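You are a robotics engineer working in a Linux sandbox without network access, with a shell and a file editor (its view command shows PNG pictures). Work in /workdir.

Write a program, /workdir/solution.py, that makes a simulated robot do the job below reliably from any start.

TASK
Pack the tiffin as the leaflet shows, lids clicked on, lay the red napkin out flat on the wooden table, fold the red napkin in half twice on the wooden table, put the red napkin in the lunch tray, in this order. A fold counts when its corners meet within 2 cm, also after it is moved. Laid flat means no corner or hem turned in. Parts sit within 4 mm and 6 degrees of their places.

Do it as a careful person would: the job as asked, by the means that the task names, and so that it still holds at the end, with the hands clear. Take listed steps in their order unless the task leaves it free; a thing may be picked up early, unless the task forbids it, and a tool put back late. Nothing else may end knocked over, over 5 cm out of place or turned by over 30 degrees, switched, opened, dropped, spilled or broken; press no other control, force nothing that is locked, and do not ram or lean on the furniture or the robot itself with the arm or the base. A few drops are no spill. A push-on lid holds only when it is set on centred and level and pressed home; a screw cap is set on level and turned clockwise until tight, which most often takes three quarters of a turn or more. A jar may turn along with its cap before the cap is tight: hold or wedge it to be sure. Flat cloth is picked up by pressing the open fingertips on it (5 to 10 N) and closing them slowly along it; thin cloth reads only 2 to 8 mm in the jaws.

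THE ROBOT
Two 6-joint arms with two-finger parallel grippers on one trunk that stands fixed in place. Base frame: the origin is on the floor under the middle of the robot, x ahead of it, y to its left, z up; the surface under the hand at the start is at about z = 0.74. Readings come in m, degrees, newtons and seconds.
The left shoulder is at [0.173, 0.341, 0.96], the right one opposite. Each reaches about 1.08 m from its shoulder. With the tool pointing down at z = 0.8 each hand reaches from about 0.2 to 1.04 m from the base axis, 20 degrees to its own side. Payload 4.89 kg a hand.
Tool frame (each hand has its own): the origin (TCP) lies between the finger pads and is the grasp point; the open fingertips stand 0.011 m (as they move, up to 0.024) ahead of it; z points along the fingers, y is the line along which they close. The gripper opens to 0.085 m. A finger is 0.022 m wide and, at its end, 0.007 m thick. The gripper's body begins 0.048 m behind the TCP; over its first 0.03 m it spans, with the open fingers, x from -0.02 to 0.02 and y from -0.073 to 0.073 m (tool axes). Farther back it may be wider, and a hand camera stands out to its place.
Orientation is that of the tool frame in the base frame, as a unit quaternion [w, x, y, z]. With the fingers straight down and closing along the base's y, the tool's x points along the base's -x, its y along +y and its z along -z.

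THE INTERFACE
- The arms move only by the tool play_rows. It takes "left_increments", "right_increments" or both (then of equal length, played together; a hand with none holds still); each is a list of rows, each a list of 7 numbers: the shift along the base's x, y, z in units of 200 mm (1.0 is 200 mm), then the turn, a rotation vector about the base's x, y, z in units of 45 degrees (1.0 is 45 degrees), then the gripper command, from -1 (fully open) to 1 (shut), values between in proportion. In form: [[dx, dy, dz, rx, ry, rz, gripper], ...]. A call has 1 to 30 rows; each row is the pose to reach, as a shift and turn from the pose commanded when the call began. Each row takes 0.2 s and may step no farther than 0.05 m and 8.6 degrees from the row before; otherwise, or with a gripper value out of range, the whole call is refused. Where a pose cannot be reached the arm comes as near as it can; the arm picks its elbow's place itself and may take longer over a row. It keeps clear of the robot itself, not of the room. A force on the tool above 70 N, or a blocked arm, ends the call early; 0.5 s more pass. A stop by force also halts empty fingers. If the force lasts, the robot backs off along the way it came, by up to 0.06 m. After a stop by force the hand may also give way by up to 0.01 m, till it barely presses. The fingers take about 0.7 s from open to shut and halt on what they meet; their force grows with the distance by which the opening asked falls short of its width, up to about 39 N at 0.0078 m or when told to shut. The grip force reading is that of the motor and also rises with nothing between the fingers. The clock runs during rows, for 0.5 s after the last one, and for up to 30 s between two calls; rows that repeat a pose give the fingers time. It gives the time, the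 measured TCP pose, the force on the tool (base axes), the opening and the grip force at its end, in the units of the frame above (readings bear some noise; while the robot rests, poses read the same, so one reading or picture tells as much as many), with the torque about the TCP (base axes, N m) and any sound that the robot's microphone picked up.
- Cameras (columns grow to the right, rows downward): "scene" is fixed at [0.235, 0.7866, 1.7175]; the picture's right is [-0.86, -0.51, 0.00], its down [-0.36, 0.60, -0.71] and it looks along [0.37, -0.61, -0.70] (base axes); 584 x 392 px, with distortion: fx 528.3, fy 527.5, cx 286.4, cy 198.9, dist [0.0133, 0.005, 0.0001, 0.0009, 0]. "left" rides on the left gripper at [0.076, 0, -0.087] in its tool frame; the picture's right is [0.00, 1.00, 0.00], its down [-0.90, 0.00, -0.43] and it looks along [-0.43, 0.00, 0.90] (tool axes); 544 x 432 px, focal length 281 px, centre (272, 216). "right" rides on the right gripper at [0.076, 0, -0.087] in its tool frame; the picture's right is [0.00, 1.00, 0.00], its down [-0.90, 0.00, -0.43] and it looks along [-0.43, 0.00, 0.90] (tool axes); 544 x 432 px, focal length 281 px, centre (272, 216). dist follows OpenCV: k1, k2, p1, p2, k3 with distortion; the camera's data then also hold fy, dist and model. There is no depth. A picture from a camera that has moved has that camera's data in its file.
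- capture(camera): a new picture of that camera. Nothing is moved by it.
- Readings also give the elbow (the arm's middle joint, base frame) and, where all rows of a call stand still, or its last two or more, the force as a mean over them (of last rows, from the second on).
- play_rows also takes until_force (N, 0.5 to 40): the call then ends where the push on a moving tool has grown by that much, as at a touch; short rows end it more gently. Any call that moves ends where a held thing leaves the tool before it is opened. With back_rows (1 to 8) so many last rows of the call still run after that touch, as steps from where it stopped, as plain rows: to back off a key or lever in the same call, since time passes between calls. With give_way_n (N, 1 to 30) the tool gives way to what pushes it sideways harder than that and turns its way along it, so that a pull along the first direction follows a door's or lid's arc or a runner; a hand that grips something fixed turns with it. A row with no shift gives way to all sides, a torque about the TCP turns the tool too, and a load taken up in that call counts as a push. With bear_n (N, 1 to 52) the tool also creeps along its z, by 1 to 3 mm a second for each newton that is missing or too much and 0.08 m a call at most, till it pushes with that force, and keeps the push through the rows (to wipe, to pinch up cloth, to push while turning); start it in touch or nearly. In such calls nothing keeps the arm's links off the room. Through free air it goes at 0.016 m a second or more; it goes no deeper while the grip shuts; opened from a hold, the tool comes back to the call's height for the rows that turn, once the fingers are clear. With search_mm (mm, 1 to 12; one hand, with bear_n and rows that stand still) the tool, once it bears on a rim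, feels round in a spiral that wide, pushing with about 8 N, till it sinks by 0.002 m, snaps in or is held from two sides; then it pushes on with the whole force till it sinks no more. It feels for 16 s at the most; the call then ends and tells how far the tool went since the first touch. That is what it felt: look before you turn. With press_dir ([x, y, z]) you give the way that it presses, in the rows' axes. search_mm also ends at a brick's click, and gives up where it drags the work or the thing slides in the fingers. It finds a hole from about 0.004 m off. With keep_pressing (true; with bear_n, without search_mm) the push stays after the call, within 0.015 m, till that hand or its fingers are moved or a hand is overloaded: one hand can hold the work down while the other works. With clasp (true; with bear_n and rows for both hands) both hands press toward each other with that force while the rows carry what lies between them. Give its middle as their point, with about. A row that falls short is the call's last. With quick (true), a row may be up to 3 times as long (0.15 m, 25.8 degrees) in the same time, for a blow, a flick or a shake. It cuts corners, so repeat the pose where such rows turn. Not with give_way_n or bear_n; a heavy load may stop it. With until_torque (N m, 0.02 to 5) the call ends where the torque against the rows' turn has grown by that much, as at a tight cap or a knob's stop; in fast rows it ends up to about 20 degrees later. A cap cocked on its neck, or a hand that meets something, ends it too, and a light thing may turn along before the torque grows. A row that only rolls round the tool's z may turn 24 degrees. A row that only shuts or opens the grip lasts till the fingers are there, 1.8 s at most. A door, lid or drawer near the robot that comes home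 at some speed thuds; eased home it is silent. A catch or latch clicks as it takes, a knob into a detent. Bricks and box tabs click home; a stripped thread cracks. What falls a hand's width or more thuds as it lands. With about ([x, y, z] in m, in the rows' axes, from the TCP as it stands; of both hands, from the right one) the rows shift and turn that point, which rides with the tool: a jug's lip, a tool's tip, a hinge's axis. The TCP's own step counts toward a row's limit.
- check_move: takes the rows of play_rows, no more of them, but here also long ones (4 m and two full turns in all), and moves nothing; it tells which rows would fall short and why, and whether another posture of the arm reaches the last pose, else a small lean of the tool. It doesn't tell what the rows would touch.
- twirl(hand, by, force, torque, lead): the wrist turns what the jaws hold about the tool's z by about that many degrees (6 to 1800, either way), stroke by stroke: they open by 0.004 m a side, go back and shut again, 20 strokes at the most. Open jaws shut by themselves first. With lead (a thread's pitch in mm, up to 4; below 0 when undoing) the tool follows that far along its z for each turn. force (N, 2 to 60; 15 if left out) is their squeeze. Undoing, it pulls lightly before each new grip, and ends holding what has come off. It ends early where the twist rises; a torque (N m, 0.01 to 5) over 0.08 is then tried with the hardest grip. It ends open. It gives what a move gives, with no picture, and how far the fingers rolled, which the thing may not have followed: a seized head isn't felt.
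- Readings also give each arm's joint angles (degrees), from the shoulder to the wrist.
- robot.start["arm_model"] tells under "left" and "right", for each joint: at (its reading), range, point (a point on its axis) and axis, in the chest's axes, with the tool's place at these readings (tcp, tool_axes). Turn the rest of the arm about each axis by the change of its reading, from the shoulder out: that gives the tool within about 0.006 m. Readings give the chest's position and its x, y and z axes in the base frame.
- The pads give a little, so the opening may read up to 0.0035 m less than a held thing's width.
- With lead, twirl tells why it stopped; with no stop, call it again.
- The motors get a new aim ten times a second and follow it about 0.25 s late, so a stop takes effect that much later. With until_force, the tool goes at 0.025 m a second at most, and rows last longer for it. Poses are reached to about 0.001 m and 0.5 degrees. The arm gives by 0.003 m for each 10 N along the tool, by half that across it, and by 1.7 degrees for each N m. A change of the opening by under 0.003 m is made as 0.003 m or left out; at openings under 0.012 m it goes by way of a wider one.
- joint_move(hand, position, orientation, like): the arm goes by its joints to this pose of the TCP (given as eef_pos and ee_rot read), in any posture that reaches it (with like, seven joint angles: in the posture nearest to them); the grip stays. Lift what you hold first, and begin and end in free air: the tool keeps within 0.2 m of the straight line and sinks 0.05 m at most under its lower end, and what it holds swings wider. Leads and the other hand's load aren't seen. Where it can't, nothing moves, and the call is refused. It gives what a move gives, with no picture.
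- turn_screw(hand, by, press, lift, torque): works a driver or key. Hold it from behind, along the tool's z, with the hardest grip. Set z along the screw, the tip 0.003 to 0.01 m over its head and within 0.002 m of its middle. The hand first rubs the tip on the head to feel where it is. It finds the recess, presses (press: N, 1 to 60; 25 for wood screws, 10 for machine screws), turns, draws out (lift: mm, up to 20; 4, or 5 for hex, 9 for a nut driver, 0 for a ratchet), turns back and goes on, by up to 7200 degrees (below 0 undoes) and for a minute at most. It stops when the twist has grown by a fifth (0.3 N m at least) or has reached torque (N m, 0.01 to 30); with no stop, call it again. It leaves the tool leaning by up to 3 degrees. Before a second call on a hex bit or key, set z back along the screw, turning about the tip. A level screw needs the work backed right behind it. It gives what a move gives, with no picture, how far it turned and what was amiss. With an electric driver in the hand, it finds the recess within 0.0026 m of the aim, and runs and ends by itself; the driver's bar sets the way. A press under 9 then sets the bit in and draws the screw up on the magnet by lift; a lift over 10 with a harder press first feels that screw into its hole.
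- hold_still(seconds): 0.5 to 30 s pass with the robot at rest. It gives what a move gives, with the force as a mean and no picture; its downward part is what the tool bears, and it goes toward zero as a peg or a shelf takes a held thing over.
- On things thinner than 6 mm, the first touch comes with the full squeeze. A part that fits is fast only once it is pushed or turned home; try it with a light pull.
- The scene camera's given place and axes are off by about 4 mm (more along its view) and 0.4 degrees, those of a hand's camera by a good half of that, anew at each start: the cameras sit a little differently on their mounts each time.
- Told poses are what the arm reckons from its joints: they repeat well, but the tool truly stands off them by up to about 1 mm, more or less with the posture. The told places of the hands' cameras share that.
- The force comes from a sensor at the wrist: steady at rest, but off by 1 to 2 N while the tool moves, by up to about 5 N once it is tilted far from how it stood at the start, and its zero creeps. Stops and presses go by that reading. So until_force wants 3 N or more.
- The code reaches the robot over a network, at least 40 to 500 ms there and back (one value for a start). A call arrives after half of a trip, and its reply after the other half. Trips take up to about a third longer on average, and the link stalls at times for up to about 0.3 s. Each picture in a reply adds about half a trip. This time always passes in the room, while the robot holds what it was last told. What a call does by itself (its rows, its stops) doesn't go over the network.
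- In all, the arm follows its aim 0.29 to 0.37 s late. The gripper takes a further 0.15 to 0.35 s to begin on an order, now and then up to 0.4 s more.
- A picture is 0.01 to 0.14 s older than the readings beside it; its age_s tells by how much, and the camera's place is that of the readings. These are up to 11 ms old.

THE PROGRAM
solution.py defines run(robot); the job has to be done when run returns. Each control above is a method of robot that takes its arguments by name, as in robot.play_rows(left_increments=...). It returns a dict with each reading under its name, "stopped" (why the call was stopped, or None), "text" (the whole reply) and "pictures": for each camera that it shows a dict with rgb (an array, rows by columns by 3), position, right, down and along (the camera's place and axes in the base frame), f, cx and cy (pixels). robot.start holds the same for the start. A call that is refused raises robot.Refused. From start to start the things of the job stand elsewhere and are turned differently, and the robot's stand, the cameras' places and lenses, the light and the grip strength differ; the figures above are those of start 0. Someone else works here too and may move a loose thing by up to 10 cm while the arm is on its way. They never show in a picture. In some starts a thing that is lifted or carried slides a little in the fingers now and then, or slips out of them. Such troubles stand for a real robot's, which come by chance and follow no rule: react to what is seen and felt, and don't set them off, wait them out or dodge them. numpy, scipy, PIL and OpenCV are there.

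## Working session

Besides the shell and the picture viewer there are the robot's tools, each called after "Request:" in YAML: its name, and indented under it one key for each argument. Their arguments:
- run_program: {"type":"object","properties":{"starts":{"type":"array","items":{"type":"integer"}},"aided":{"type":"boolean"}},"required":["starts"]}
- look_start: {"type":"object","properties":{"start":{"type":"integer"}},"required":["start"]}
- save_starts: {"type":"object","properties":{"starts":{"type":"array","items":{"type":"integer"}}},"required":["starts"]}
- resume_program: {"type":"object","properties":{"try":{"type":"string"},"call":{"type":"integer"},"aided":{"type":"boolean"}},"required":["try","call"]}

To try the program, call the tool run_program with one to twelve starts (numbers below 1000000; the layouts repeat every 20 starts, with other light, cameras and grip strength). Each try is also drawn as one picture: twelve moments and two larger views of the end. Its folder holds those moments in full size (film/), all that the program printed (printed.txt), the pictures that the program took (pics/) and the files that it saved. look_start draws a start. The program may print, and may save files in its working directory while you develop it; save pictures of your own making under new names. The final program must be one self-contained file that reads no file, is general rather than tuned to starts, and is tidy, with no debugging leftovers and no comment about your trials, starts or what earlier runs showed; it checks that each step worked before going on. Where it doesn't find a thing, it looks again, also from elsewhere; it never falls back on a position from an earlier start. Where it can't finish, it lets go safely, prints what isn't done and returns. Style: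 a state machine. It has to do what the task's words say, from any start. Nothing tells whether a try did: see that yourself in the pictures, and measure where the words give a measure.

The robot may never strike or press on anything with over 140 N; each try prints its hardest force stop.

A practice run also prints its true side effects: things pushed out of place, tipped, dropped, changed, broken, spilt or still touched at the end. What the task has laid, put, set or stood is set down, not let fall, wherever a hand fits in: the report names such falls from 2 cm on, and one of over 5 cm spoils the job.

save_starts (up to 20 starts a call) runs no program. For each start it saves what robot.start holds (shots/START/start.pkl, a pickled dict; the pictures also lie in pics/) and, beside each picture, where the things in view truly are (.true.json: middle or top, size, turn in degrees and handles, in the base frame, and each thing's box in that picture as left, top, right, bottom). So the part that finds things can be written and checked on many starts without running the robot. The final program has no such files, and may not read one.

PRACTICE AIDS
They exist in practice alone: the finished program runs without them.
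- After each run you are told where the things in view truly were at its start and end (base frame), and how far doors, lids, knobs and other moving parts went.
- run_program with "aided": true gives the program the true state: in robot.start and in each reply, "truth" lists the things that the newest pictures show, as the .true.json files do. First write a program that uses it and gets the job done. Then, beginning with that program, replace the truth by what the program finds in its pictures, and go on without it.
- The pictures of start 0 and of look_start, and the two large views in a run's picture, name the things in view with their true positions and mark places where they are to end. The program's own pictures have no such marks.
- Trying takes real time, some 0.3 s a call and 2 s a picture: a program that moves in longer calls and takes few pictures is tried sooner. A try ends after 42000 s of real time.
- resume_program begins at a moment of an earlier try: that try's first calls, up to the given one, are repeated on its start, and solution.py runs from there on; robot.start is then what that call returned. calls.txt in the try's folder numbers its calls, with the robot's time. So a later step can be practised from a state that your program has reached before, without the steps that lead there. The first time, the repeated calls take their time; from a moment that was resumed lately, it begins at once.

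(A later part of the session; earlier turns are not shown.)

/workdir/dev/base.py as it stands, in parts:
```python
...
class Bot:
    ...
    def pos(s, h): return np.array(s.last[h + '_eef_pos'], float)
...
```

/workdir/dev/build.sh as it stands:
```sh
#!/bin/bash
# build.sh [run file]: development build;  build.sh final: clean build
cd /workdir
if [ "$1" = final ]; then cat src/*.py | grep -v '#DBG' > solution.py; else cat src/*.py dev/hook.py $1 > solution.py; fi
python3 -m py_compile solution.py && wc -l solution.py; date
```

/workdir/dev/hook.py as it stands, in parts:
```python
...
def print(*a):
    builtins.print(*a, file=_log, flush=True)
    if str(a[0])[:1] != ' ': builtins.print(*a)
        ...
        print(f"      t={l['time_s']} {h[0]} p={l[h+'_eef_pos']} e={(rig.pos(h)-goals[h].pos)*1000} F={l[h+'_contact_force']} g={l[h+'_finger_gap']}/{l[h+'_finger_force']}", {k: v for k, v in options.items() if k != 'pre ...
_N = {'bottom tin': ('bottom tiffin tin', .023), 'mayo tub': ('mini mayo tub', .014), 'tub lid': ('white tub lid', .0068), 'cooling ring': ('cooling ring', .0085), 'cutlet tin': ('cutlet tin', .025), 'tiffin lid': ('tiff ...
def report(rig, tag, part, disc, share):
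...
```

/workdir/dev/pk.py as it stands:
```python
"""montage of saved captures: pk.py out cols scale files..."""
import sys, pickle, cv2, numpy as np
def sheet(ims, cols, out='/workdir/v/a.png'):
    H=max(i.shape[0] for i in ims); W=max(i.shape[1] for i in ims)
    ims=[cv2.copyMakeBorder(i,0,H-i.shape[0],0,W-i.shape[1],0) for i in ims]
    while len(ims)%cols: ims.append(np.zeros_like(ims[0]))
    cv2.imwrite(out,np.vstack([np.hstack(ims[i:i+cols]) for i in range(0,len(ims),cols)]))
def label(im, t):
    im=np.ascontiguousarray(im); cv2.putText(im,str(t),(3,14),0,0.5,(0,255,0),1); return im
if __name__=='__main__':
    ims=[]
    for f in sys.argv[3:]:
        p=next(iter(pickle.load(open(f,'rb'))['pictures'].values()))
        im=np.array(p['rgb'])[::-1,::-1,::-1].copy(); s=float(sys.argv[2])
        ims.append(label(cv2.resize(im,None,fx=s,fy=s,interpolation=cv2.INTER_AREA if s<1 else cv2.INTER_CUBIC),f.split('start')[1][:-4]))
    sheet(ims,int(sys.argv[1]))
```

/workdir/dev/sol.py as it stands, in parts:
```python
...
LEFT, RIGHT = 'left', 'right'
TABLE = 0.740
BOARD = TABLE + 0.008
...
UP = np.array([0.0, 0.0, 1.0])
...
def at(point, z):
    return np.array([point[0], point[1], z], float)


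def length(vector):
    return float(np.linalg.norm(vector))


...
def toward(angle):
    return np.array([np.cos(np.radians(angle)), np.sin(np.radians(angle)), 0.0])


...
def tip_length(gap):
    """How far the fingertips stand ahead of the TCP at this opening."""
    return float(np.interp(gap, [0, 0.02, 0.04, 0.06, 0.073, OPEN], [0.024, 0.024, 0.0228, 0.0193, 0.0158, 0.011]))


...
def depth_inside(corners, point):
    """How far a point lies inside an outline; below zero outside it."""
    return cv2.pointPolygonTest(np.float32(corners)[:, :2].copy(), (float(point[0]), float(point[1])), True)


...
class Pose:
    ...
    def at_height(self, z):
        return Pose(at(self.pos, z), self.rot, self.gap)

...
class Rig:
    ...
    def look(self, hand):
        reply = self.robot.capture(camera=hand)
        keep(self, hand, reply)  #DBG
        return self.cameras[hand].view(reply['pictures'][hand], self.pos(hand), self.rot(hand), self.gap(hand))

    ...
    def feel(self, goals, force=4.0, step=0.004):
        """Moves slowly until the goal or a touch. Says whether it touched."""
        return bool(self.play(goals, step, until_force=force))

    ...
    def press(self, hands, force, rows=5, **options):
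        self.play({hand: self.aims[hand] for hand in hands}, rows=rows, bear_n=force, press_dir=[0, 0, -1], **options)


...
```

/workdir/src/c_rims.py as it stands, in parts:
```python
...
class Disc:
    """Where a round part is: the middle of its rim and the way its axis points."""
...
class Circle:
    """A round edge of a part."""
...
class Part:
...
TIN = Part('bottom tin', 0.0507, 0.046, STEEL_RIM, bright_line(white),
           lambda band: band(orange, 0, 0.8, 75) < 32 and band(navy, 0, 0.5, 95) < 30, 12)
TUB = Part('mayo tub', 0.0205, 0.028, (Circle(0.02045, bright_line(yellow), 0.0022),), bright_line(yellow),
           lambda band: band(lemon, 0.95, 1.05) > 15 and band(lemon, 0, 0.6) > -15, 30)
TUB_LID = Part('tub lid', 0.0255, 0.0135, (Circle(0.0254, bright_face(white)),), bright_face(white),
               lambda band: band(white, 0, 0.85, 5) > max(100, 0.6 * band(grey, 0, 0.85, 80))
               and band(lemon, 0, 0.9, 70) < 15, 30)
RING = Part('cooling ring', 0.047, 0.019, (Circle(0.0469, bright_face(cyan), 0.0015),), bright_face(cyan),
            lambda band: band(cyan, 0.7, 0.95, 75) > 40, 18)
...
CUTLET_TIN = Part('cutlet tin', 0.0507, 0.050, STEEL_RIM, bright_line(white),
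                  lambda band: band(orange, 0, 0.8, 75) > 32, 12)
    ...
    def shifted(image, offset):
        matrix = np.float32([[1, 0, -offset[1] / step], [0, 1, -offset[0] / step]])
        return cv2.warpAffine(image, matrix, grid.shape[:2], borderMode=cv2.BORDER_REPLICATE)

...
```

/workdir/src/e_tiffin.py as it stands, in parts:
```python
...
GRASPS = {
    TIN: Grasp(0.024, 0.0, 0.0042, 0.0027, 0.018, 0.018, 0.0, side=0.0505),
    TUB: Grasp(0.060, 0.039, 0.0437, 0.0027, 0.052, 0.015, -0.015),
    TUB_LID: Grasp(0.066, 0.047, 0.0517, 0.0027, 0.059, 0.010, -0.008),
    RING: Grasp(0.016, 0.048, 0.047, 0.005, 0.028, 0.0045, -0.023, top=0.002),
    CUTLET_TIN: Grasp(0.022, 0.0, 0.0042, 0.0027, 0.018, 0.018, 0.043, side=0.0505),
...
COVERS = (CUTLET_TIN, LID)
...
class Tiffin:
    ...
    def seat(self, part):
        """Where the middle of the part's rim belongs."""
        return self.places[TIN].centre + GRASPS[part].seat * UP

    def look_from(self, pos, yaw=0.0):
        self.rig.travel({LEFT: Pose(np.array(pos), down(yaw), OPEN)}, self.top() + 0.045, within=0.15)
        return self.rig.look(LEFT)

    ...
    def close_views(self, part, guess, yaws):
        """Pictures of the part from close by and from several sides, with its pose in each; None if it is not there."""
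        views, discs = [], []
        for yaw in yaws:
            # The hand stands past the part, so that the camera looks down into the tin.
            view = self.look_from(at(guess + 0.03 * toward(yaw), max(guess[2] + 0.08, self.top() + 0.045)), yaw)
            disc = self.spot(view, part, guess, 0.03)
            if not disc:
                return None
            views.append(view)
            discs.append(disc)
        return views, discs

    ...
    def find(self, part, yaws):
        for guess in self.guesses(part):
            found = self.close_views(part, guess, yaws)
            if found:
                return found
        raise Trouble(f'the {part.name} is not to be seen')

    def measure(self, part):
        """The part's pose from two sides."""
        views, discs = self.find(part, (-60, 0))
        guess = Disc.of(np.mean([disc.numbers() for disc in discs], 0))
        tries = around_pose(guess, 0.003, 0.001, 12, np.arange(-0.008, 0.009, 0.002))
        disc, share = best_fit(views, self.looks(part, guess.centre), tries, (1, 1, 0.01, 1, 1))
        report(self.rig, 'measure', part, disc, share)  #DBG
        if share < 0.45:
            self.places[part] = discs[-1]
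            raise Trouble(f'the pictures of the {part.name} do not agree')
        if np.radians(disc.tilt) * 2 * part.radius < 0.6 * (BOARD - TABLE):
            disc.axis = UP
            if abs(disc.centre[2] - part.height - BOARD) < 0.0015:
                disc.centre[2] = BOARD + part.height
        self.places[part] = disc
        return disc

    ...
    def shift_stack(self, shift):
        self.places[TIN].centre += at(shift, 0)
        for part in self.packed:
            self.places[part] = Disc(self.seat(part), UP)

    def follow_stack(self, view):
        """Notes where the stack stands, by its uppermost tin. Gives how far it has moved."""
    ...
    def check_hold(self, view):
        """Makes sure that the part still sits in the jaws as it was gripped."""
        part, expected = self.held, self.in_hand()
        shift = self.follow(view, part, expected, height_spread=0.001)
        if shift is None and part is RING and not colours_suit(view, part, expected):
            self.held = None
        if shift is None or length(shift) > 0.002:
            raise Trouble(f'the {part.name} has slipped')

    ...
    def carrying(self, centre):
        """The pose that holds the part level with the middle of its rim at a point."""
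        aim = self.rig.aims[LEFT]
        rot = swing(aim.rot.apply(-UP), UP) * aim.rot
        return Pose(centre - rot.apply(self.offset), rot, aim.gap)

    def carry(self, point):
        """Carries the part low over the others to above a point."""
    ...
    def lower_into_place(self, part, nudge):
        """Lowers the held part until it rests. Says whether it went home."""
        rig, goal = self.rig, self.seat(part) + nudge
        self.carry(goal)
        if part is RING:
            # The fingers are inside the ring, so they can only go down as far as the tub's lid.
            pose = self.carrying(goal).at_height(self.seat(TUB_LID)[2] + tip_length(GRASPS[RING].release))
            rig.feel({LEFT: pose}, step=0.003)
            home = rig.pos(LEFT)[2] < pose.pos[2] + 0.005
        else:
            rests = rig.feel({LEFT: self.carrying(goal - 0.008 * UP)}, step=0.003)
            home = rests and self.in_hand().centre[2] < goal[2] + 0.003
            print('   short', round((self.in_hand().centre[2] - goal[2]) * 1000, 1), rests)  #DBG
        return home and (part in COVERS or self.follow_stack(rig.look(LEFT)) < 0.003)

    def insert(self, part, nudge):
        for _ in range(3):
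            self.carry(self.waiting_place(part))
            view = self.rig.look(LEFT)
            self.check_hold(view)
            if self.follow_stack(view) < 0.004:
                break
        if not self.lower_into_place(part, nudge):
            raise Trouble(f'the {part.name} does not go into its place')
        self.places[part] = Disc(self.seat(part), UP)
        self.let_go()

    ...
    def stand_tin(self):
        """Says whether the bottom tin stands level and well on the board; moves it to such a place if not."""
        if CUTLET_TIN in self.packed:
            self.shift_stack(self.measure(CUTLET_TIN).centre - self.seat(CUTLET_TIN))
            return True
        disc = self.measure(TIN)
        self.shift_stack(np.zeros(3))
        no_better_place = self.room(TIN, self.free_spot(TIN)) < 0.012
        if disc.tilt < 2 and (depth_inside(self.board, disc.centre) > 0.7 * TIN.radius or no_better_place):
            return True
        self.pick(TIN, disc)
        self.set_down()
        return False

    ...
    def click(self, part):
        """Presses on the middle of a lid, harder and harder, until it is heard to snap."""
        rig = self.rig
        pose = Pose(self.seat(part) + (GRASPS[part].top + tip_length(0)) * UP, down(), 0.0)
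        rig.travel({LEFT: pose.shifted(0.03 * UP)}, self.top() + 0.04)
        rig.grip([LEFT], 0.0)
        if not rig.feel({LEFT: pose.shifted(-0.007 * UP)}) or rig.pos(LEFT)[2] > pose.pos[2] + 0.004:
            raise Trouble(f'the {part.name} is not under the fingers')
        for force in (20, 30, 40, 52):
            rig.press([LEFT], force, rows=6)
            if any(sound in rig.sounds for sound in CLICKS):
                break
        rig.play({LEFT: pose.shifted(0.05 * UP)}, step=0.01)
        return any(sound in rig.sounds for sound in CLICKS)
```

View /workdir/v/a.png

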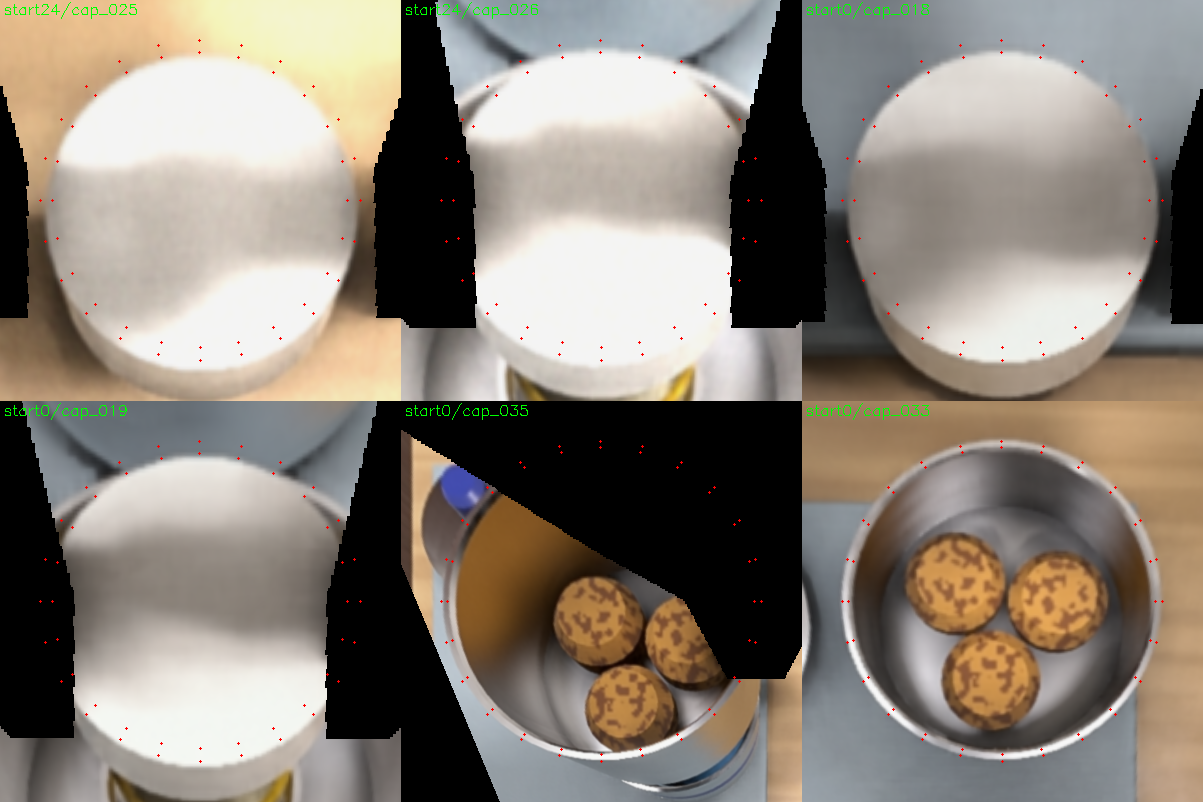

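```bash
cd /workdir && python3 - <<'E'
p='src/c_rims.py'; s=open(p).read()
s=s.replace("TUB_LID = Part('tub lid', 0.0255, 0.0135, (Circle(0.0254,","TUB_LID = Part('tub lid', 0.0255, 0.012, (Circle(0.0256,")
open(p,'w').write(s)
p='dev/hook.py'; s=open(p).read()
s=s.replace("('white tub lid', .0068)","('white tub lid', .0052)")
open(p,'w').write(s)
p='src/e_tiffin.py'; s=open(p).read()
s=s.replace("0.059, 0.010, -0.008),","0.059, 0.0085, -0.0095, top=0.0015),")
s=s.replace('''        views, discs = [], []
        for yaw in yaws:
            # The hand stands past the part, so that the camera looks down into the tin.
            view = self.look_from(at(guess + 0.03 * toward(yaw), max''','''        views, discs = [], []
        # With the hand a little past the part, the camera looks down into the tin.
        past = 0.03 if part is CUTLET_TIN or length((guess - self.seat(TIN))[:2]) < 0.1 else 0.0
        for yaw in yaws:
            view = self.look_from(at(guess + past * toward(yaw), max''')
s=s.replace("self.find(part, (-60, 0))","self.find(part, (-70, 20))")
s=s.replace('''        if np.radians(disc.tilt) * 2 * part.radius < 0.6 * (BOARD - TABLE):
            disc.axis = UP
            if abs(disc.centre[2] - part.height - BOARD) < 0.0015:
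                disc.centre[2] = BOARD + part.height
''','''        if depth_inside(self.board, disc.centre) > 0.008 and abs(disc.centre[2] - part.height - BOARD) < 0.002:
            disc = Disc(at(disc.centre, BOARD + part.height), UP)
        elif np.radians(disc.tilt) * 2 * part.radius < 0.6 * (BOARD - TABLE):
            disc.axis = UP
''')
s=s.replace('''        self.places[TIN].centre += at(shift, 0)
        for part in self.packed:
            self.places[part] = Disc(self.seat(part), UP)
''','''        for part in [TIN] + self.packed:
            self.places[part] = Disc(self.places[part].centre + at(shift, 0), UP)
''')
s=s.replace('''        self.shift_stack(np.zeros(3))
''','''        for part in self.packed:
            if length(self.places[part].centre - self.seat(part)) > 0.004:
                self.places[part] = Disc(self.seat(part), UP)
''')
s=s.replace("height_spread=0.001)\n","height_spread=0.0015)\n").replace("if shift is None or length(shift) > 0.002:","if shift is None or length(shift) > 0.003:")
a=s.index("        rig, goal = self.rig, self.seat(part) + nudge"); b=s.index("    def insert(")
s=s[:a]+'''        rig = self.rig
        goal = at(self.places[TUB if part is TUB_LID else TIN].centre, self.seat(part)[2]) + nudge
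        self.carry(goal)
        pose = self.carrying(goal)
        if part is RING:
            # The fingers are inside the ring, so they can only go down as far as the tub's lid.
            pose = pose.at_height(self.seat(TUB_LID)[2] + GRASPS[TUB_LID].top + tip_length(GRASPS[RING].release))
            rig.feel({LEFT: pose}, step=0.003)
            home = rig.pos(LEFT)[2] < pose.pos[2] + 0.005
        else:
            rests = rig.feel({LEFT: pose.shifted(-0.008 * UP)}, step=0.003)
            print('   short', round((rig.pos(LEFT)[2] - pose.pos[2]) * 1000, 1), rests)  #DBG
            if 0.0025 < rig.pos(LEFT)[2] - pose.pos[2] < 0.007:
                rig.press([LEFT], 6, rows=2, search_mm=2)
                print('SEARCHED', part.name, (rig.pos(LEFT) - pose.pos) * 1000)  #DBG
            home = rests and rig.pos(LEFT)[2] < pose.pos[2] + 0.0025
        return home and (part in COVERS or self.follow_stack(rig.look(LEFT)) < 0.003)

'''+s[b:]
open(p,'w').write(s)
E
dev/build.sh; cat dev/base.py dev/e3.py; cat dev/kin.py
```

```text
1023 solution.py
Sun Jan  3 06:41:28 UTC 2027
import numpy as np, cv2, pickle, json
from scipy.spatial.transform import Rotation as Rot

DOWN = Rot.from_quat([0, 1, 0, 0])
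def quat_rot(q): return Rot.from_quat([q[1], q[2], q[3], q[0]])
def down(yaw=0, pitch=0, roll=0):
    return Rot.from_euler('z', yaw, degrees=True) * Rot.from_euler('y', -pitch, degrees=True) * Rot.from_euler('x', roll, degrees=True) * DOWN
def gcmd(gap): return float(np.clip(1 - 2 * gap / 0.085, -1, 1))

class Bot:
    def __init__(s, robot):
        s.r = robot; s.last = robot.start; s.n = 0
        s.gap = {h: (0.085 if s.last[h+'_finger_force'] < 3 and s.last[h+'_finger_gap']>0.083 else s.last[h+'_finger_gap'] if s.last[h+'_finger_force'] < 3 else 0) for h in ('left', 'right')}
    def pos(s, h): return np.array(s.last[h + '_eef_pos'], float)
    def rot(s, h): return quat_rot(s.last[h + '_ee_rot'])
    def force(s, h): return np.array(s.last[h + '_contact_force'], float)
    def move(s, speed=0.04, turn=8.0, hold=0, verbose=False, minrows=1, **kw):
        goals = {h: kw.pop(h) for h in ('left', 'right') if h in kw}
        while True:
            d = {}; n = minrows
            for h, (p, R, g) in goals.items():
                dp = np.zeros(3) if p is None else np.array(p) - s.pos(h)
                dr = np.zeros(3) if R is None else (R * s.rot(h).inv()).as_rotvec(degrees=True)
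                g0 = s.gap[h]
                if g is not None: s.gap[h] = g
                d[h] = dp, dr, g0
                n = max(n, int(np.ceil(np.linalg.norm(dp) / speed)), int(np.ceil(np.linalg.norm(dr) / turn)))
            m = min(n, 30 - hold)
            args = {}
            for h, (dp, dr, g0) in d.items():
                rows = [[*(dp * k / n / 0.2), *(dr * k / n / 45), gcmd(g0 + (s.gap[h] - g0) * k / m)] for k in range(1, m + 1)]
                rows += [rows[-1]] * hold
                args[h + '_increments'] = [[float(v) for v in r] for r in rows]
            s.last = s.r.play_rows(**args, **kw)
            if verbose: print(s.last['text'])
            s.show(goals)
            if m == n or s.last['stopped']: return s.last
    def show(s, hs):
        l = s.last
        if getattr(s, "quiet", 0) and not l["stopped"]: return
        for h in hs:
            print(f"t={l['time_s']} {h} p={l[h+'_eef_pos']} F={l[h+'_contact_force']} T={l[h+'_wrist_torque']} gap={l[h+'_finger_gap']} gf={l[h+'_finger_force']} stop={l['stopped']}",
                  {k: v for k, v in l.items() if not k.startswith(('left', 'right', 'chest')) and k not in ('text', 'pictures', 'truth', 'time_s', 'stopped')})
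    def cap(s, cam, name=None):
        r = s.r.capture(camera=cam)
        s.n += 1
        pickle.dump(dict(r, state={k: v for k, v in s.last.items() if k not in ('pictures',)}), open(f'cap_{name or s.n}.pkl', 'wb'))
        return r
def things(r):
    t = r.get('truth')
    if isinstance(t, dict): t = t.get('things', t)
    return {x['name']: x for x in t}

def nap(b, r=None):
    t = things(r or b.last).get('red napkin')
    print('NAP', t and {k: v for k, v in t.items() if k not in ('name', 'corners', 'box')})
    return t and np.array(t['own_corners'])

def drag(b, f=4, lean=15, **hands):
    sg = {'left': -1, 'right': 1}
    off = lambda h: np.array([0, -sg[h] * 0.024 * np.sin(np.radians(lean))])
    b.move(**{h: ([*(np.array(a) + off(h)), 0.85], down(0, 0, sg[h] * lean), 0.0) for h, (a, c) in hands.items()})
    b.move(**{h: ([*(np.array(a) + off(h)), 0.772], None, 0.0) for h, (a, c) in hands.items()}, speed=0.02)
    b.move(**{h: (None, None, None) for h in hands}, minrows=6, bear_n=f, press_dir=[0, 0, -1])
    b.move(**{h: (b.pos(h) + [*(np.array(c) - a), 0], None, None) for h, (a, c) in hands.items()}, speed=0.008, bear_n=f, press_dir=[0, 0, -1])
    nap(b)
    b.move(**{h: (b.pos(h) + [0, 0, 0.1], None, None) for h in hands}, speed=0.02)
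def view(b, x=0.77, y=0.0):
    b.move(left=([x-0.03, y, 1.0], down(0, -8), 0.085), right=([0.55, -0.42, 1.0], down(0, 0), 0.085))
    b.move(left=([x-0.03, y, 1.0], down(0, -8), 0.085))
    r = b.cap('left'); return nap(b, r)

def pinch(b, f=6, gap=0.04, n=10, pics=True, **hands):
    b.move(**{h: ([*a, 0.85], down(yaw), gap) for h, (a, yaw) in hands.items()})
    b.move(**{h: ([*a, 0.769], down(yaw), gap) for h, (a, yaw) in hands.items()}, speed=0.02)
    b.move(**{h: (None, None, None) for h in hands}, minrows=8, bear_n=f)
    if pics:
        for h in hands: b.cap(h)
    b.move(**{h: (None, None, 0.0) for h in hands}, minrows=n, hold=3, bear_n=f)
    nap(b)
    if pics:
        for h in hands: b.cap(h)
def rel(b, d, **kw):
    return b.move(**{h: (b.pos(h) + v, None, None) for h, v in d.items()}, **kw)

def path(b, paths, hold=0, **kw):
    """paths: hand -> list of (pos, rot, gap)"""
    n = len(next(iter(paths.values())))
    for i in range(0, n, 30):
        args = {}
        for h, P in paths.items():
            p0, R0 = b.pos(h), b.rot(h)
            args[h + '_increments'] = [[*map(float, (np.array(p) - p0) / 0.2), *map(float, (R * R0.inv()).as_rotvec(degrees=True) / 45), gcmd(g)] for p, R, g in P[i:i + 30]]
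            b.gap[h] = P[i:i + 30][-1][2]
        b.last = b.r.play_rows(**args, **kw); b.show(paths)
        if b.last['stopped']: break
def tip(p, R): return np.array(p) - R.apply([0, 0, 0.024])
def wrot(axis, deg): return Rot.from_rotvec(np.array(axis, float) / np.linalg.norm(axis) * deg, degrees=True)
def widths(b, tag, h='left'):
    t = things(b.last).get('red napkin')
    if not t: return print(tag, 'no truth')
    c = np.array(t['own_corners'])
    l = b.last
    print(tag, c[:, :].round(3).tolist(), 'wB %.3f wT %.3f' % (c[0,1]-c[1,1], c[3,1]-c[2,1]), l[h+'_finger_gap'], l[h+'_finger_force'], l[h+'_contact_force'], l[h+'_eef_pos'][2], l['time_s'], l['stopped'])
def check(b, **goals):
    args = {}
    for h, (p, R) in goals.items():
        args[h + '_increments'] = [[*map(float, (np.array(p) - b.pos(h)) / 0.2), *map(float, (R * b.rot(h).inv()).as_rotvec(degrees=True) / 45), gcmd(b.gap[h])]]
    r = b.r.check_move(**args)
    return r
def run(robot):
    b = Bot(robot); b.quiet = True
    b.gap = dict(left=0, right=0)
    Rr = wrot([0, 1, 0], 7) * down(179.9)
    Rl = wrot([0, 1, 0], -15) * down(0)
    pl, pr = np.array([0.705, 0, 0.745]), np.array([0.835, 0, 0.743])
    def both(v, **kw):
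        b.move(left=(tip(pl + v, Rl), Rl, None), right=(tip(pr + v, Rr), Rr, None), **kw)
        print([l for l in b.last['text'].split('\n') if not l.startswith(('left_', 'right_', 'chest', 'left joints', 'right joints'))], b.last['right_joint angles'])
    both([-0.02, 0.08, 0.17], speed=0.015); widths(b, 'up')
    both([-0.06, 0.02, 0.18], speed=0.015); widths(b, 'up')
    both([-0.08, 0.08, 0.18], speed=0.015); widths(b, 'up'); b.cap('left')
    both([-0.08, -0.12, 0.006], speed=0.015); widths(b, 'dn'); b.cap('left')
    b.move(left=(None, None, 0.03), right=(None, None, 0.03), minrows=1, hold=1)
    both([-0.08, -0.15, 0.08], speed=0.02)
    b.move(right=([0.7, -0.35, 0.9], down(90), 0.06))
    c = view(b, 0.72)
    b.move(left=([0.55, 0.2, 0.95], down(-45, 20), 0.085), right=([0.7, -0.13, 0.9], down(0), 0.06))
    b.quiet = False
    x = c[:, 0].mean() + 0.085
    b.move(right=([x, -0.105, 0.766], down(0), 0.06), speed=0.03)
    b.move(right=(None, None, None), minrows=5, bear_n=12); b.cap('right')
    b.move(right=(None, None, 0.015), minrows=6, bear_n=10); widths(b, 15)
    b.move(right=(None, None, 0.0), minrows=1, hold=1, bear_n=3); widths(b, 0)
    b.move(right=(None, None, 0.0), minrows=3, bear_n=3); widths(b, 0); b.cap('right')
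    b.move(right=([x, -0.16, 0.81], down(0), 0.0), speed=0.012); widths(b, 0); b.cap('left')
    b.move(right=([0.665, -0.37, 0.81], down(0), 0.0), speed=0.015); widths(b, 0); b.cap('left')
    b.move(right=([0.665, -0.41, 0.774], down(0), 0.0), speed=0.012); widths(b, 0); b.cap('left')
    b.move(right=(None, None, 0.025), minrows=1, hold=1)
    b.move(right=([0.665, -0.42, 0.84], down(0), None), speed=0.02)
    b.move(right=([0.64, -0.32, 0.94], down(0), 0.085))
    nap(b, b.cap('right'))
import numpy as np, pickle
from base import *
S = pickle.load(open('/workdir/shots/19/start.pkl', 'rb'))
def fk(h, q):
    m = S['arm_model'][h]; R = np.eye(3); t = np.array([0, 0, 0.96]); pts = []; axs = []
    for a, p, at, qi in zip(m['axis'], m['point'], m['at'], q):
        pts.append(R @ p + t); axs.append(R @ a)
        Rj = Rot.from_rotvec(np.array(a) * (qi - at), degrees=True).as_matrix()
        t = t + R @ (p - Rj @ p); R = R @ Rj
    return R @ m['tcp'] + t, R @ np.array(m['tool_axes']).T, np.array(pts), np.array(axs)
def ik(h, p, R):
    m = S['arm_model'][h]; q = np.array(m['at'], float); R = R.as_matrix()
    for i in range(200):
        x, M, pts, axs = fk(h, q)
        e = np.r_[p - x, 0.2 * Rot.from_matrix(R @ M.T).as_rotvec()]
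        if np.linalg.norm(e) < 1e-4: break
        J = np.vstack([np.cross(axs, x - pts).T, 0.2 * axs.T])
        dq = np.degrees(J.T @ np.linalg.solve(J @ J.T + 1e-3 * np.eye(6), e))
        q += dq * min(1, 15 / np.abs(dq).max()); q[3] = max(q[3], 2)
    return q, np.linalg.norm(e)
def caps(h, q):
    x, M, P, A = fk(h, q)
    T = lambda v: x + M @ v
    u = lambda v: v / np.linalg.norm(v)
    w3 = T([0, 0, -0.242])
    return {'fore': (P[3], P[4], 0.042), 'w1': (P[4] - 0.02 * u(P[5] - P[4]), P[5], 0.042), 'w2': (P[5] - 0.02 * u(w3 - P[5]), w3, 0.042), 'w3': (T([0, 0, -0.262]), T([0, 0, -0.1]), 0.042),
            'cam': (T([0.078, 0, -0.095]), T([0.04, 0, -0.11]), 0.022), 'box': (T([-0.045, 0, -0.085]), T([-0.045, 0, -0.105]), 0.017), 'fing': (T([0, 0.05, -0.06]), T([0, -0.05, -0.06]), 0.022)}
def segd(a, b):
    t = np.linspace(0, 1, 25)[:, None]
    A = a[0] + t * (a[1] - a[0]); B = b[0] + t * (b[1] - b[0])
    return np.linalg.norm(A[:, None] - B[None], axis=2).min() - a[2] - b[2]
def pair(pl, Rl, pr, Rr):
    ql, el = ik('left', tip(pl, Rl), Rl); qr, er = ik('right', tip(pr, Rr), Rr)
    cl, cr = caps('left', ql), caps('right', qr)
    d = min((segd(a, b), i, j) for i, a in cl.items() for j, b in cr.items())
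    return 'err %.3f %.3f elbow %.0f %.0f j6 %.0f %.0f clear %.3f %s %s' % (el, er, ql[3], qr[3], ql[6], qr[6], *d)
```

```bash
cd /workdir && for r in 006 007 008 009 013 014 018 019; do echo $r $(ls runs/${r}_start0 | grep cap | tr '\n' ' '); done; python3 dev/pk.py 4 0.65 $(for r in 006 007 008 ; do ls -v runs/${r}_start0/cap* | tail -2; done) $(ls -v runs/019_start0/cap* | head -10)
```

```text
006 cap_1.pkl cap_10.pkl cap_2.pkl cap_3.pkl cap_4.pkl cap_5.pkl cap_6.pkl cap_7.pkl cap_8.pkl cap_9.pkl
007 cap_1.pkl cap_2.pkl cap_3.pkl cap_4.pkl cap_5.pkl cap_6.pkl
008 cap_1.pkl cap_2.pkl cap_3.pkl cap_4.pkl cap_5.pkl cap_6.pkl cap_7.pkl cap_8.pkl cap_9.pkl
009 cap_1.pkl cap_2.pkl cap_3.pkl cap_4.pkl cap_5.pkl cap_6.pkl
013
014 cap_1.pkl cap_2.pkl cap_3.pkl cap_4.pkl cap_5.pkl cap_6.pkl cap_7.pkl cap_8.pkl
018 cap_1.pkl cap_10.pkl cap_11.pkl cap_2.pkl cap_3.pkl cap_4.pkl cap_5.pkl cap_6.pkl cap_7.pkl cap_8.pkl cap_9.pkl
019 cap_1.pkl cap_10.pkl cap_11.pkl cap_2.pkl cap_3.pkl cap_4.pkl cap_5.pkl cap_6.pkl cap_7.pkl cap_8.pkl cap_9.pkl
```

View /workdir/v/a.png

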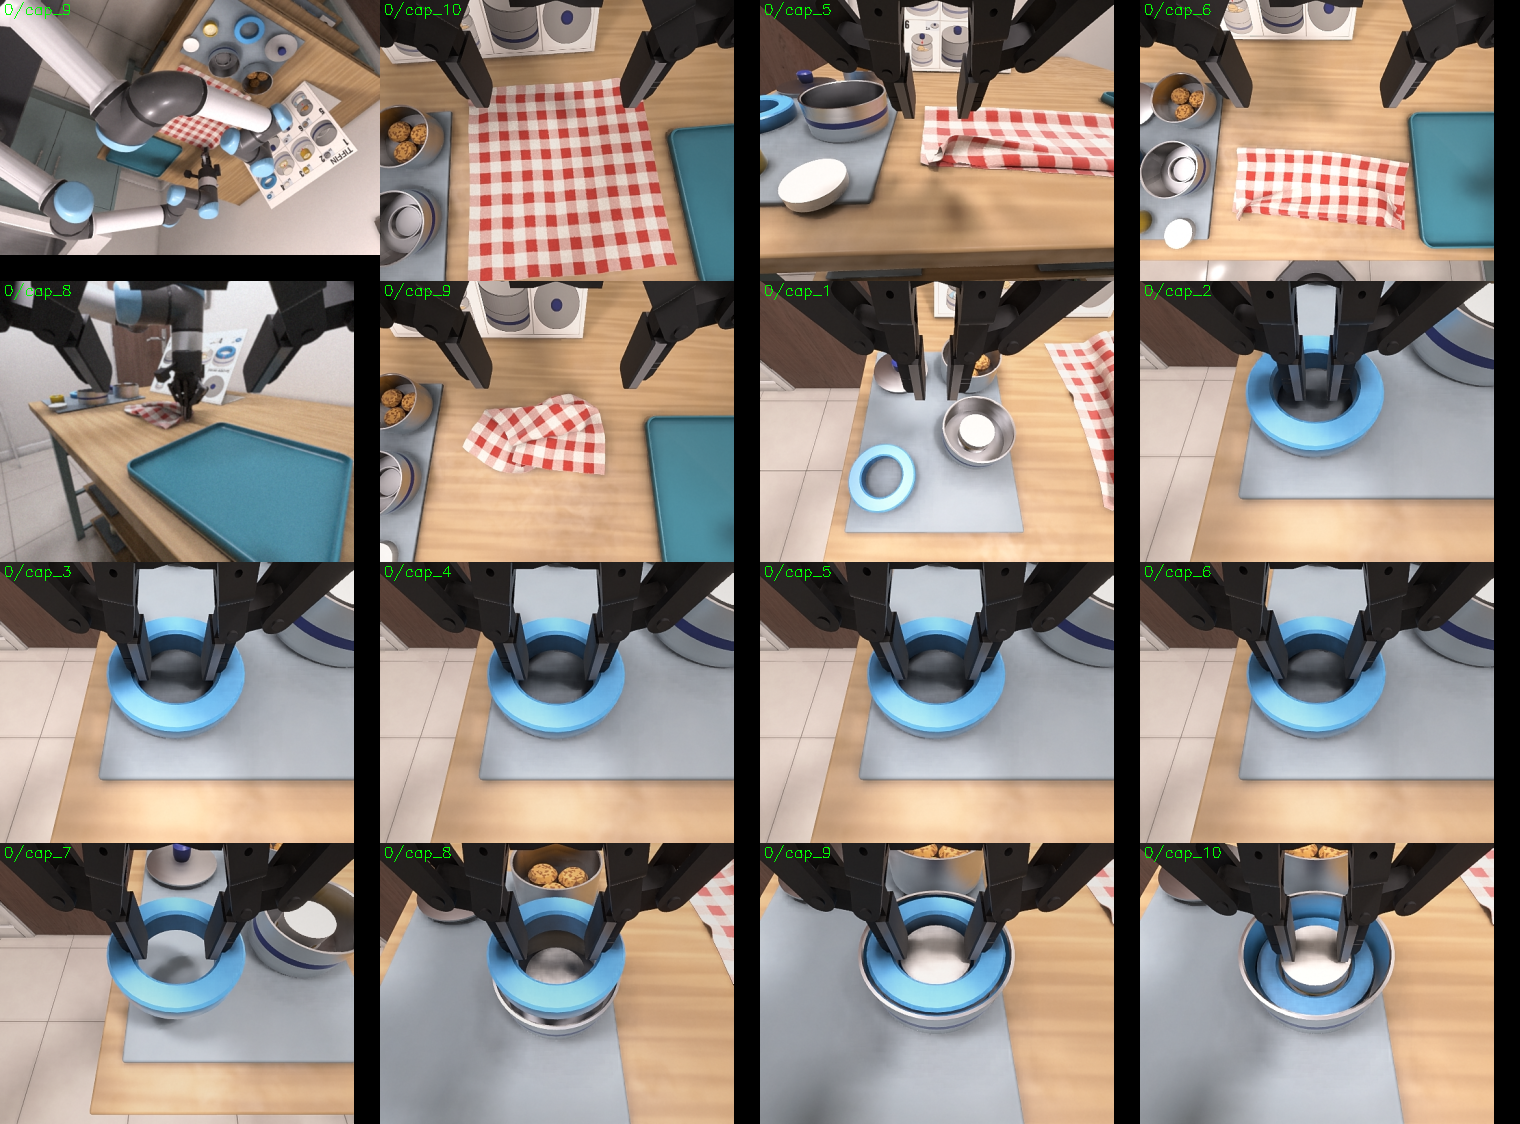

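```bash
cd /workdir && for r in 014 015 016 ; do echo $r $(ls runs/${r}_start0 | grep cap | tr '\n' ' '); cut -c1-230 runs/${r}_start0/printed.txt | grep -v "^\[" | head -24; done; python3 dev/pk.py 4 0.65 $(ls -v runs/014_start0/cap* | head -4) $(ls -v runs/016_start0/cap* | head -8)
```

```text
014 cap_1.pkl cap_2.pkl cap_3.pkl cap_4.pkl cap_5.pkl cap_6.pkl cap_7.pkl cap_8.pkl
t=110.1 left p=[0.699, 0.0002, 0.7656] F=[-0.1, -0.5, -0.8] T=[0.07, -0.04, -0.02] gap=0.0608 gf=0.0 stop=None {}
t=110.1 right p=[0.8384, 0.0003, 0.766] F=[0.0, -0.5, 0.7] T=[0.06, 0.0, -0.01] gap=0.0602 gf=0.0 stop=None {}
t=112.5 left p=[0.6997, -0.0005, 0.762] F=[-1.1, 0.1, 13.8] T=[0.31, 0.06, -0.02] gap=0.0611 gf=4.0 stop=None {}
t=112.5 right p=[0.8383, 0.0005, 0.7608] F=[-2.2, -0.4, 13.7] T=[0.08, -0.01, -0.01] gap=0.0611 gf=3.7 stop=None {}
0.06 [[0.677, 0.171, 0.741], [0.69, -0.175, 0.744], [0.682, -0.173, 0.752], [0.701, 0.177, 0.748]] wB 0.346 wT 0.350 0.0611 4.0 [-1.1, 0.1, 13.8] 0.762 112.5 None
t=117.0 left p=[0.6996, -0.0005, 0.7674] F=[0.2, -0.6, 10.5] T=[0.04, 0.07, -0.04] gap=0.0144 gf=3.8 stop=None {}
t=117.0 right p=[0.8395, 0.0001, 0.7667] F=[-0.3, 0.0, 10.6] T=[0.04, -0.09, -0.02] gap=0.0141 gf=1.7 stop=None {}
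15 [[0.679, 0.15, 0.741], [0.702, -0.158, 0.744], [0.689, -0.149, 0.751], [0.698, 0.152, 0.748]] wB 0.308 wT 0.301 0.0144 3.8 [0.2, -0.6, 10.5] 0.7674 117.0 None
t=123.1 left p=[0.6991, 0.0001, 0.7699] F=[0.5, 0.8, 4.5] T=[0.15, -0.09, -0.04] gap=0.0061 gf=9.2 stop=None {}
t=123.1 right p=[0.8381, 0.0004, 0.7667] F=[-0.8, -1.1, 6.1] T=[0.08, 0.1, -0.06] gap=0.0026 gf=39.0 stop=None {}
0 [[0.685, 0.148, 0.741], [0.702, -0.158, 0.744], [0.687, -0.147, 0.751], [0.7, 0.147, 0.748]] wB 0.306 wT 0.294 0.0061 9.2 [0.5, 0.8, 4.5] 0.7699 123.1 None
t=125.1 left p=[0.6993, 0.0002, 0.7706] F=[0.8, 1.1, 4.9] T=[0.15, -0.09, -0.04] gap=0.0029 gf=38.5 stop=None {}
t=125.1 right p=[0.838, 0.0004, 0.7669] F=[0.1, -1.0, 2.9] T=[0.12, 0.11, -0.06] gap=0.0026 gf=38.8 stop=None {}
0 [[0.683, 0.145, 0.741], [0.702, -0.158, 0.744], [0.684, -0.144, 0.75], [0.697, 0.144, 0.748]] wB 0.303 wT 0.288 0.0029 38.5 [0.8, 1.1, 4.9] 0.7706 125.1 None
t=127.5 left p=[0.6991, 0.0004, 0.8669] F=[1.0, -0.3, -0.7] T=[0.04, 0.04, -0.04] gap=0.0029 gf=38.7 stop=None {}
t=127.5 right p=[0.8375, -0.0003, 0.8653] F=[-0.5, -1.3, -0.4] T=[0.18, 0.08, -0.05] gap=0.0026 gf=39.3 stop=None {}
up [[0.677, 0.075, 0.741], [0.705, -0.102, 0.745], [0.672, -0.08, 0.741], [0.69, 0.077, 0.744]] wB 0.177 wT 0.157 0.0029 38.7 [1.0, -0.3, -0.7] 0.8669 127.5 None
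up [[0.671, 0.074, 0.741], [0.696, -0.074, 0.744], [0.66, -0.047, 0.742], [0.68, 0.076, 0.744]] wB 0.148 wT 0.123 0.0029 38.8 [1.5, -1.0, -1.1] 0.8852 128.7 None
t=132.8 left p=[0.7011, -0.1496, 0.7689] F=[3.2, -2.1, 4.0] T=[0.06, -0.02, -0.02] gap=0.0029 gf=38.6 stop=stopped in row 17 (right hand): the force on the tool passed its limit at 83 N (the readings are from after the stop); the 
t=132.8 right p=[0.8402, -0.1564, 0.7669] F=[-4.8, -2.7, 9.7] T=[0.1, 0.06, -0.01] gap=0.0026 gf=39.0 stop=stopped in row 17 (right hand): the force on the tool passed its limit at 83 N (the readings are from after the stop); the 
dn [[0.693, -0.009, 0.741], [0.701, -0.097, 0.74], [0.673, -0.08, 0.741], [0.701, -0.009, 0.744]] wB 0.088 wT 0.071 0.0029 38.6 [3.2, -2.1, 4.0] 0.7689 132.8 stopped in row 17 (right hand): the force on the tool passed its limit a
NAP {'centre': [0.772, -0.094, 0.747], 'top_z': 0.766, 'own_corners': [[0.692, -0.005, 0.741], [0.701, -0.097, 0.74], [0.672, -0.078, 0.741], [0.701, -0.004, 0.746]], 'lies_open': 0.24}
015 cap_1.pkl cap_2.pkl cap_3.pkl cap_4.pkl cap_5.pkl cap_6.pkl cap_7.pkl cap_8.pkl cap_9.pkl
up [[0.671, 0.074, 0.741], [0.696, -0.072, 0.743], [0.66, -0.046, 0.742], [0.68, 0.075, 0.744]] wB 0.146 wT 0.121 0.0029 39.0 [1.2, -0.7, -1.2] 0.8852 128.7 None
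up [[0.627, 0.022, 0.773], [0.659, -0.001, 0.747], [0.615, -0.001, 0.786], [0.633, 0.061, 0.793]] wB 0.023 wT 0.062 0.0029 38.7 [2.0, -0.5, -0.9] 0.9481 130.8 None
up [[0.607, 0.096, 0.774], [0.637, 0.074, 0.746], [0.594, 0.074, 0.785], [0.612, 0.121, 0.794]] wB 0.022 wT 0.047 0.0029 38.2 [0.8, -0.8, -1.0] 0.9489 132.6 None
dn [[0.604, 0.024, 0.741], [0.636, 0.051, 0.742], [0.591, 0.002, 0.741], [0.605, 0.019, 0.751]] wB -0.027 wT 0.017 0.0029 39.0 [1.4, 0.0, 0.4] 0.7739 137.0 None
NAP {'centre': [0.688, -0.057, 0.745], 'top_z': 0.769, 'own_corners': [[0.604, 0.025, 0.741], [0.636, 0.052, 0.742], [0.591, 0.002, 0.741], [0.605, 0.021, 0.751]], 'lies_open': 0.26}
t=155.0 right p=[0.6941, -0.1043, 0.7666] F=[0.2, -0.1, 0.0] T=[0.0, 0.04, 0.0] gap=0.0605 gf=0.1 stop=None {}
t=156.7 right p=[0.6945, -0.1037, 0.7605] F=[-2.5, -0.8, 12.7] T=[0.03, 0.1, 0.03] gap=0.0614 gf=3.8 stop=None {}
t=161.0 right p=[0.6954, -0.1044, 0.7662] F=[-0.8, -1.6, 10.5] T=[0.25, -0.03, 0.0] gap=0.0154 gf=0.2 stop=None {}
15 [[0.599, -0.002, 0.741], [0.631, 0.034, 0.742], [0.591, -0.014, 0.741], [0.601, -0.006, 0.75]] wB -0.036 wT 0.008 0.0851 0.0 [0.6, -1.2, -0.7] 0.9491 161.0 None
t=163.1 right p=[0.6946, -0.1043, 0.7665] F=[-0.2, -0.9, 4.8] T=[0.12, 0.03, 0.0] gap=0.0035 gf=38.3 stop=None {}
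0 [[0.595, -0.013, 0.743], [0.628, 0.03, 0.742], [0.59, -0.016, 0.741], [0.597, -0.017, 0.748]] wB -0.043 wT -0.001 0.0851 0.0 [0.4, -1.2, -0.8] 0.9491 163.1 None
t=164.5 right p=[0.6947, -0.1042, 0.7666] F=[-0.3, -0.6, 3.3] T=[0.09, -0.01, -0.01] gap=0.0035 gf=38.2 stop=None {}
0 [[0.595, -0.013, 0.744], [0.627, 0.03, 0.742], [0.59, -0.016, 0.741], [0.597, -0.017, 0.748]] wB -0.043 wT -0.001 0.0851 0.1 [0.3, -1.3, -0.6] 0.949 164.5 None
t=166.5 right p=[0.6934, -0.1593, 0.8086] F=[0.5, 0.5, 0.1] T=[-0.07, 0.1, -0.01] gap=0.0035 gf=38.5 stop=None {}
0 [[0.59, -0.088, 0.741], [0.621, -0.042, 0.742], [0.588, -0.089, 0.741], [0.593, -0.09, 0.747]] wB -0.046 wT -0.001 0.0851 0.1 [0.4, -1.2, -0.8] 0.949 166.5 None
t=170.3 right p=[0.665, -0.3707, 0.8104] F=[-0.4, 0.2, -0.1] T=[-0.02, -0.04, 0.0] gap=0.0035 gf=38.8 stop=None {}
0 [[0.563, -0.293, 0.745], [0.599, -0.247, 0.746], [0.565, -0.287, 0.745], [0.568, -0.293, 0.751]] wB -0.046 wT -0.006 0.0851 0.0 [0.2, -1.2, -0.8] 0.949 170.3 None
t=172.2 right p=[0.6654, -0.4094, 0.7741] F=[0.4, 0.1, 0.6] T=[0.06, 0.06, -0.01] gap=0.0035 gf=39.1 stop=None {}
0 [[0.562, -0.318, 0.745], [0.598, -0.272, 0.746], [0.565, -0.31, 0.745], [0.568, -0.319, 0.751]] wB -0.046 wT -0.009 0.0851 0.0 [0.2, -1.3, -0.8] 0.949 172.2 None
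t=173.8 right p=[0.6654, -0.4097, 0.7732] F=[-0.4, -0.2, 0.4] T=[0.03, -0.04, -0.01] gap=0.025 gf=0.0 stop=None {}
t=175.3 right p=[0.6642, -0.4203, 0.8406] F=[-1.5, -0.7, 0.9] T=[0.09, -0.21, -0.01] gap=0.025 gf=0.0 stop=None {}
t=176.9 right p=[0.6401, -0.3197, 0.9399] F=[-0.1, -0.3, 0.5] T=[0.04, -0.01, -0.01] gap=0.0851 gf=0.1 stop=None {}
NAP {'centre': [0.657, -0.373, 0.752], 'top_z': 0.786, 'own_corners': [[0.559, -0.317, 0.745], [0.598, -0.272, 0.746], [0.565, -0.31, 0.745], [0.565, -0.317, 0.752]], 'lies_open': 0.23}
016 cap_1.pkl cap_10.pkl cap_11.pkl cap_12.pkl cap_13.pkl cap_2.pkl cap_3.pkl cap_4.pkl cap_5.pkl cap_6.pkl cap_7.pkl cap_8.pkl cap_9.pkl
t=2.9 left p=[0.6202, 0.3295, 0.9994] F=[-0.2, 0.7, -1.2] T=[-0.12, -0.01, -0.01] gap=0.0851 gf=0.0 stop=None {}
t=4.7 left p=[0.5748, 0.3428, 0.8308] F=[0.3, 0.3, -0.4] T=[-0.05, 0.04, -0.01] gap=0.0624 gf=0.0 stop=None {}
t=6.0 left p=[0.5755, 0.3434, 0.7837] F=[0.4, 0.3, -0.4] T=[-0.06, 0.04, 0.01] gap=0.0624 gf=0.0 stop=None {}
t=8.1 left p=[0.575, 0.3437, 0.7836] F=[0.4, 0.0, -0.3] T=[-0.02, 0.05, 0.02] gap=0.0435 gf=17.5 stop=None {}
     mini mayo tub ([0.575, 0.344, 0.762], 'tilt', 0, [0.748, 0.776]) []
t=9.5 left p=[0.5749, 0.3429, 0.8405] F=[0.1, 0.2, -0.9] T=[-0.05, 0.03, -0.01] gap=0.0435 gf=18.3 stop=None {}
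     mini mayo tub ([0.575, 0.343, 0.819], 'tilt', 0, [0.804, 0.833]) []
t=11.6 left p=[0.6762, 0.2688, 0.8392] F=[0.3, 0.0, -1.1] T=[-0.01, 0.03, 0.01] gap=0.0435 gf=17.0 stop=None {}
     mini mayo tub ([0.677, 0.269, 0.818], 'tilt', 1, [0.803, 0.832]) []
t=12.9 left p=[0.6768, 0.2689, 0.8008] F=[0.8, -0.1, -0.3] T=[0.01, 0.1, 0.0] gap=0.0435 gf=17.7 stop=None {}
     mini mayo tub ([0.677, 0.269, 0.779], 'tilt', 1, [0.765, 0.794]) []
t=15.1 left p=[0.6755, 0.2689, 0.7879] F=[-0.3, 0.4, -0.1] T=[-0.07, -0.07, 0.02] gap=0.0435 gf=17.1 stop=stopped in row 9 (left hand): the force on the tool changed by as much as was asked; the commanded pose now lies on the row'
     mini mayo tub ([0.676, 0.269, 0.766], 'tilt', 1, [0.752, 0.781]) ["stopped in row 9 (left hand): the force on the tool changed by as much as was asked; the commanded pose now lies on the row's line, as far along as the tool g
t=17.0 left p=[0.6759, 0.2691, 0.7874] F=[-2.8, 0.7, 10.8] T=[-0.04, 0.12, 0.03] gap=0.0432 gf=17.3 stop=None {}
     mini mayo tub ([0.676, 0.269, 0.766], 'tilt', 0, [0.752, 0.78]) []
t=18.9 left p=[0.6759, 0.2691, 0.7874] F=[0.2, 0.1, -0.6] T=[-0.02, 0.04, 0.02] gap=0.0525 gf=0.1 stop=None {}
t=20.4 left p=[0.6764, 0.269, 0.8451] F=[0.1, 0.3, -1.0] T=[-0.06, 0.03, -0.01] gap=0.0525 gf=0.0 stop=None {}
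     mini mayo tub ([0.676, 0.269, 0.766], 'tilt', 0, [0.752, 0.78]) []
t=22.1 left p=[0.5551, 0.2598, 0.83] F=[0.5, 0.3, -0.3] T=[-0.05, 0.07, -0.01] gap=0.0685 gf=0.1 stop=None {}
t=23.4 left p=[0.5564, 0.2603, 0.7727] F=[0.4, 0.4, 0.4] T=[-0.07, 0.05, 0.0] gap=0.0685 gf=0.1 stop=None {}
t=25.3 left p=[0.5563, 0.2603, 0.7727] F=[0.5, 0.6, 0.6] T=[-0.08, 0.07, 0.01] gap=0.0515 gf=18.0 stop=None {}
     white tub lid ([0.556, 0.26, 0.755], 'tilt', 0, [0.748, 0.762]) []
t=26.6 left p=[0.5562, 0.2605, 0.8305] F=[0.1, 0.4, -0.6] T=[-0.07, 0.0, -0.01] gap=0.0515 gf=18.2 stop=None {}
     white tub lid ([0.556, 0.26, 0.812], 'tilt', 1, [0.805, 0.819]) []
```

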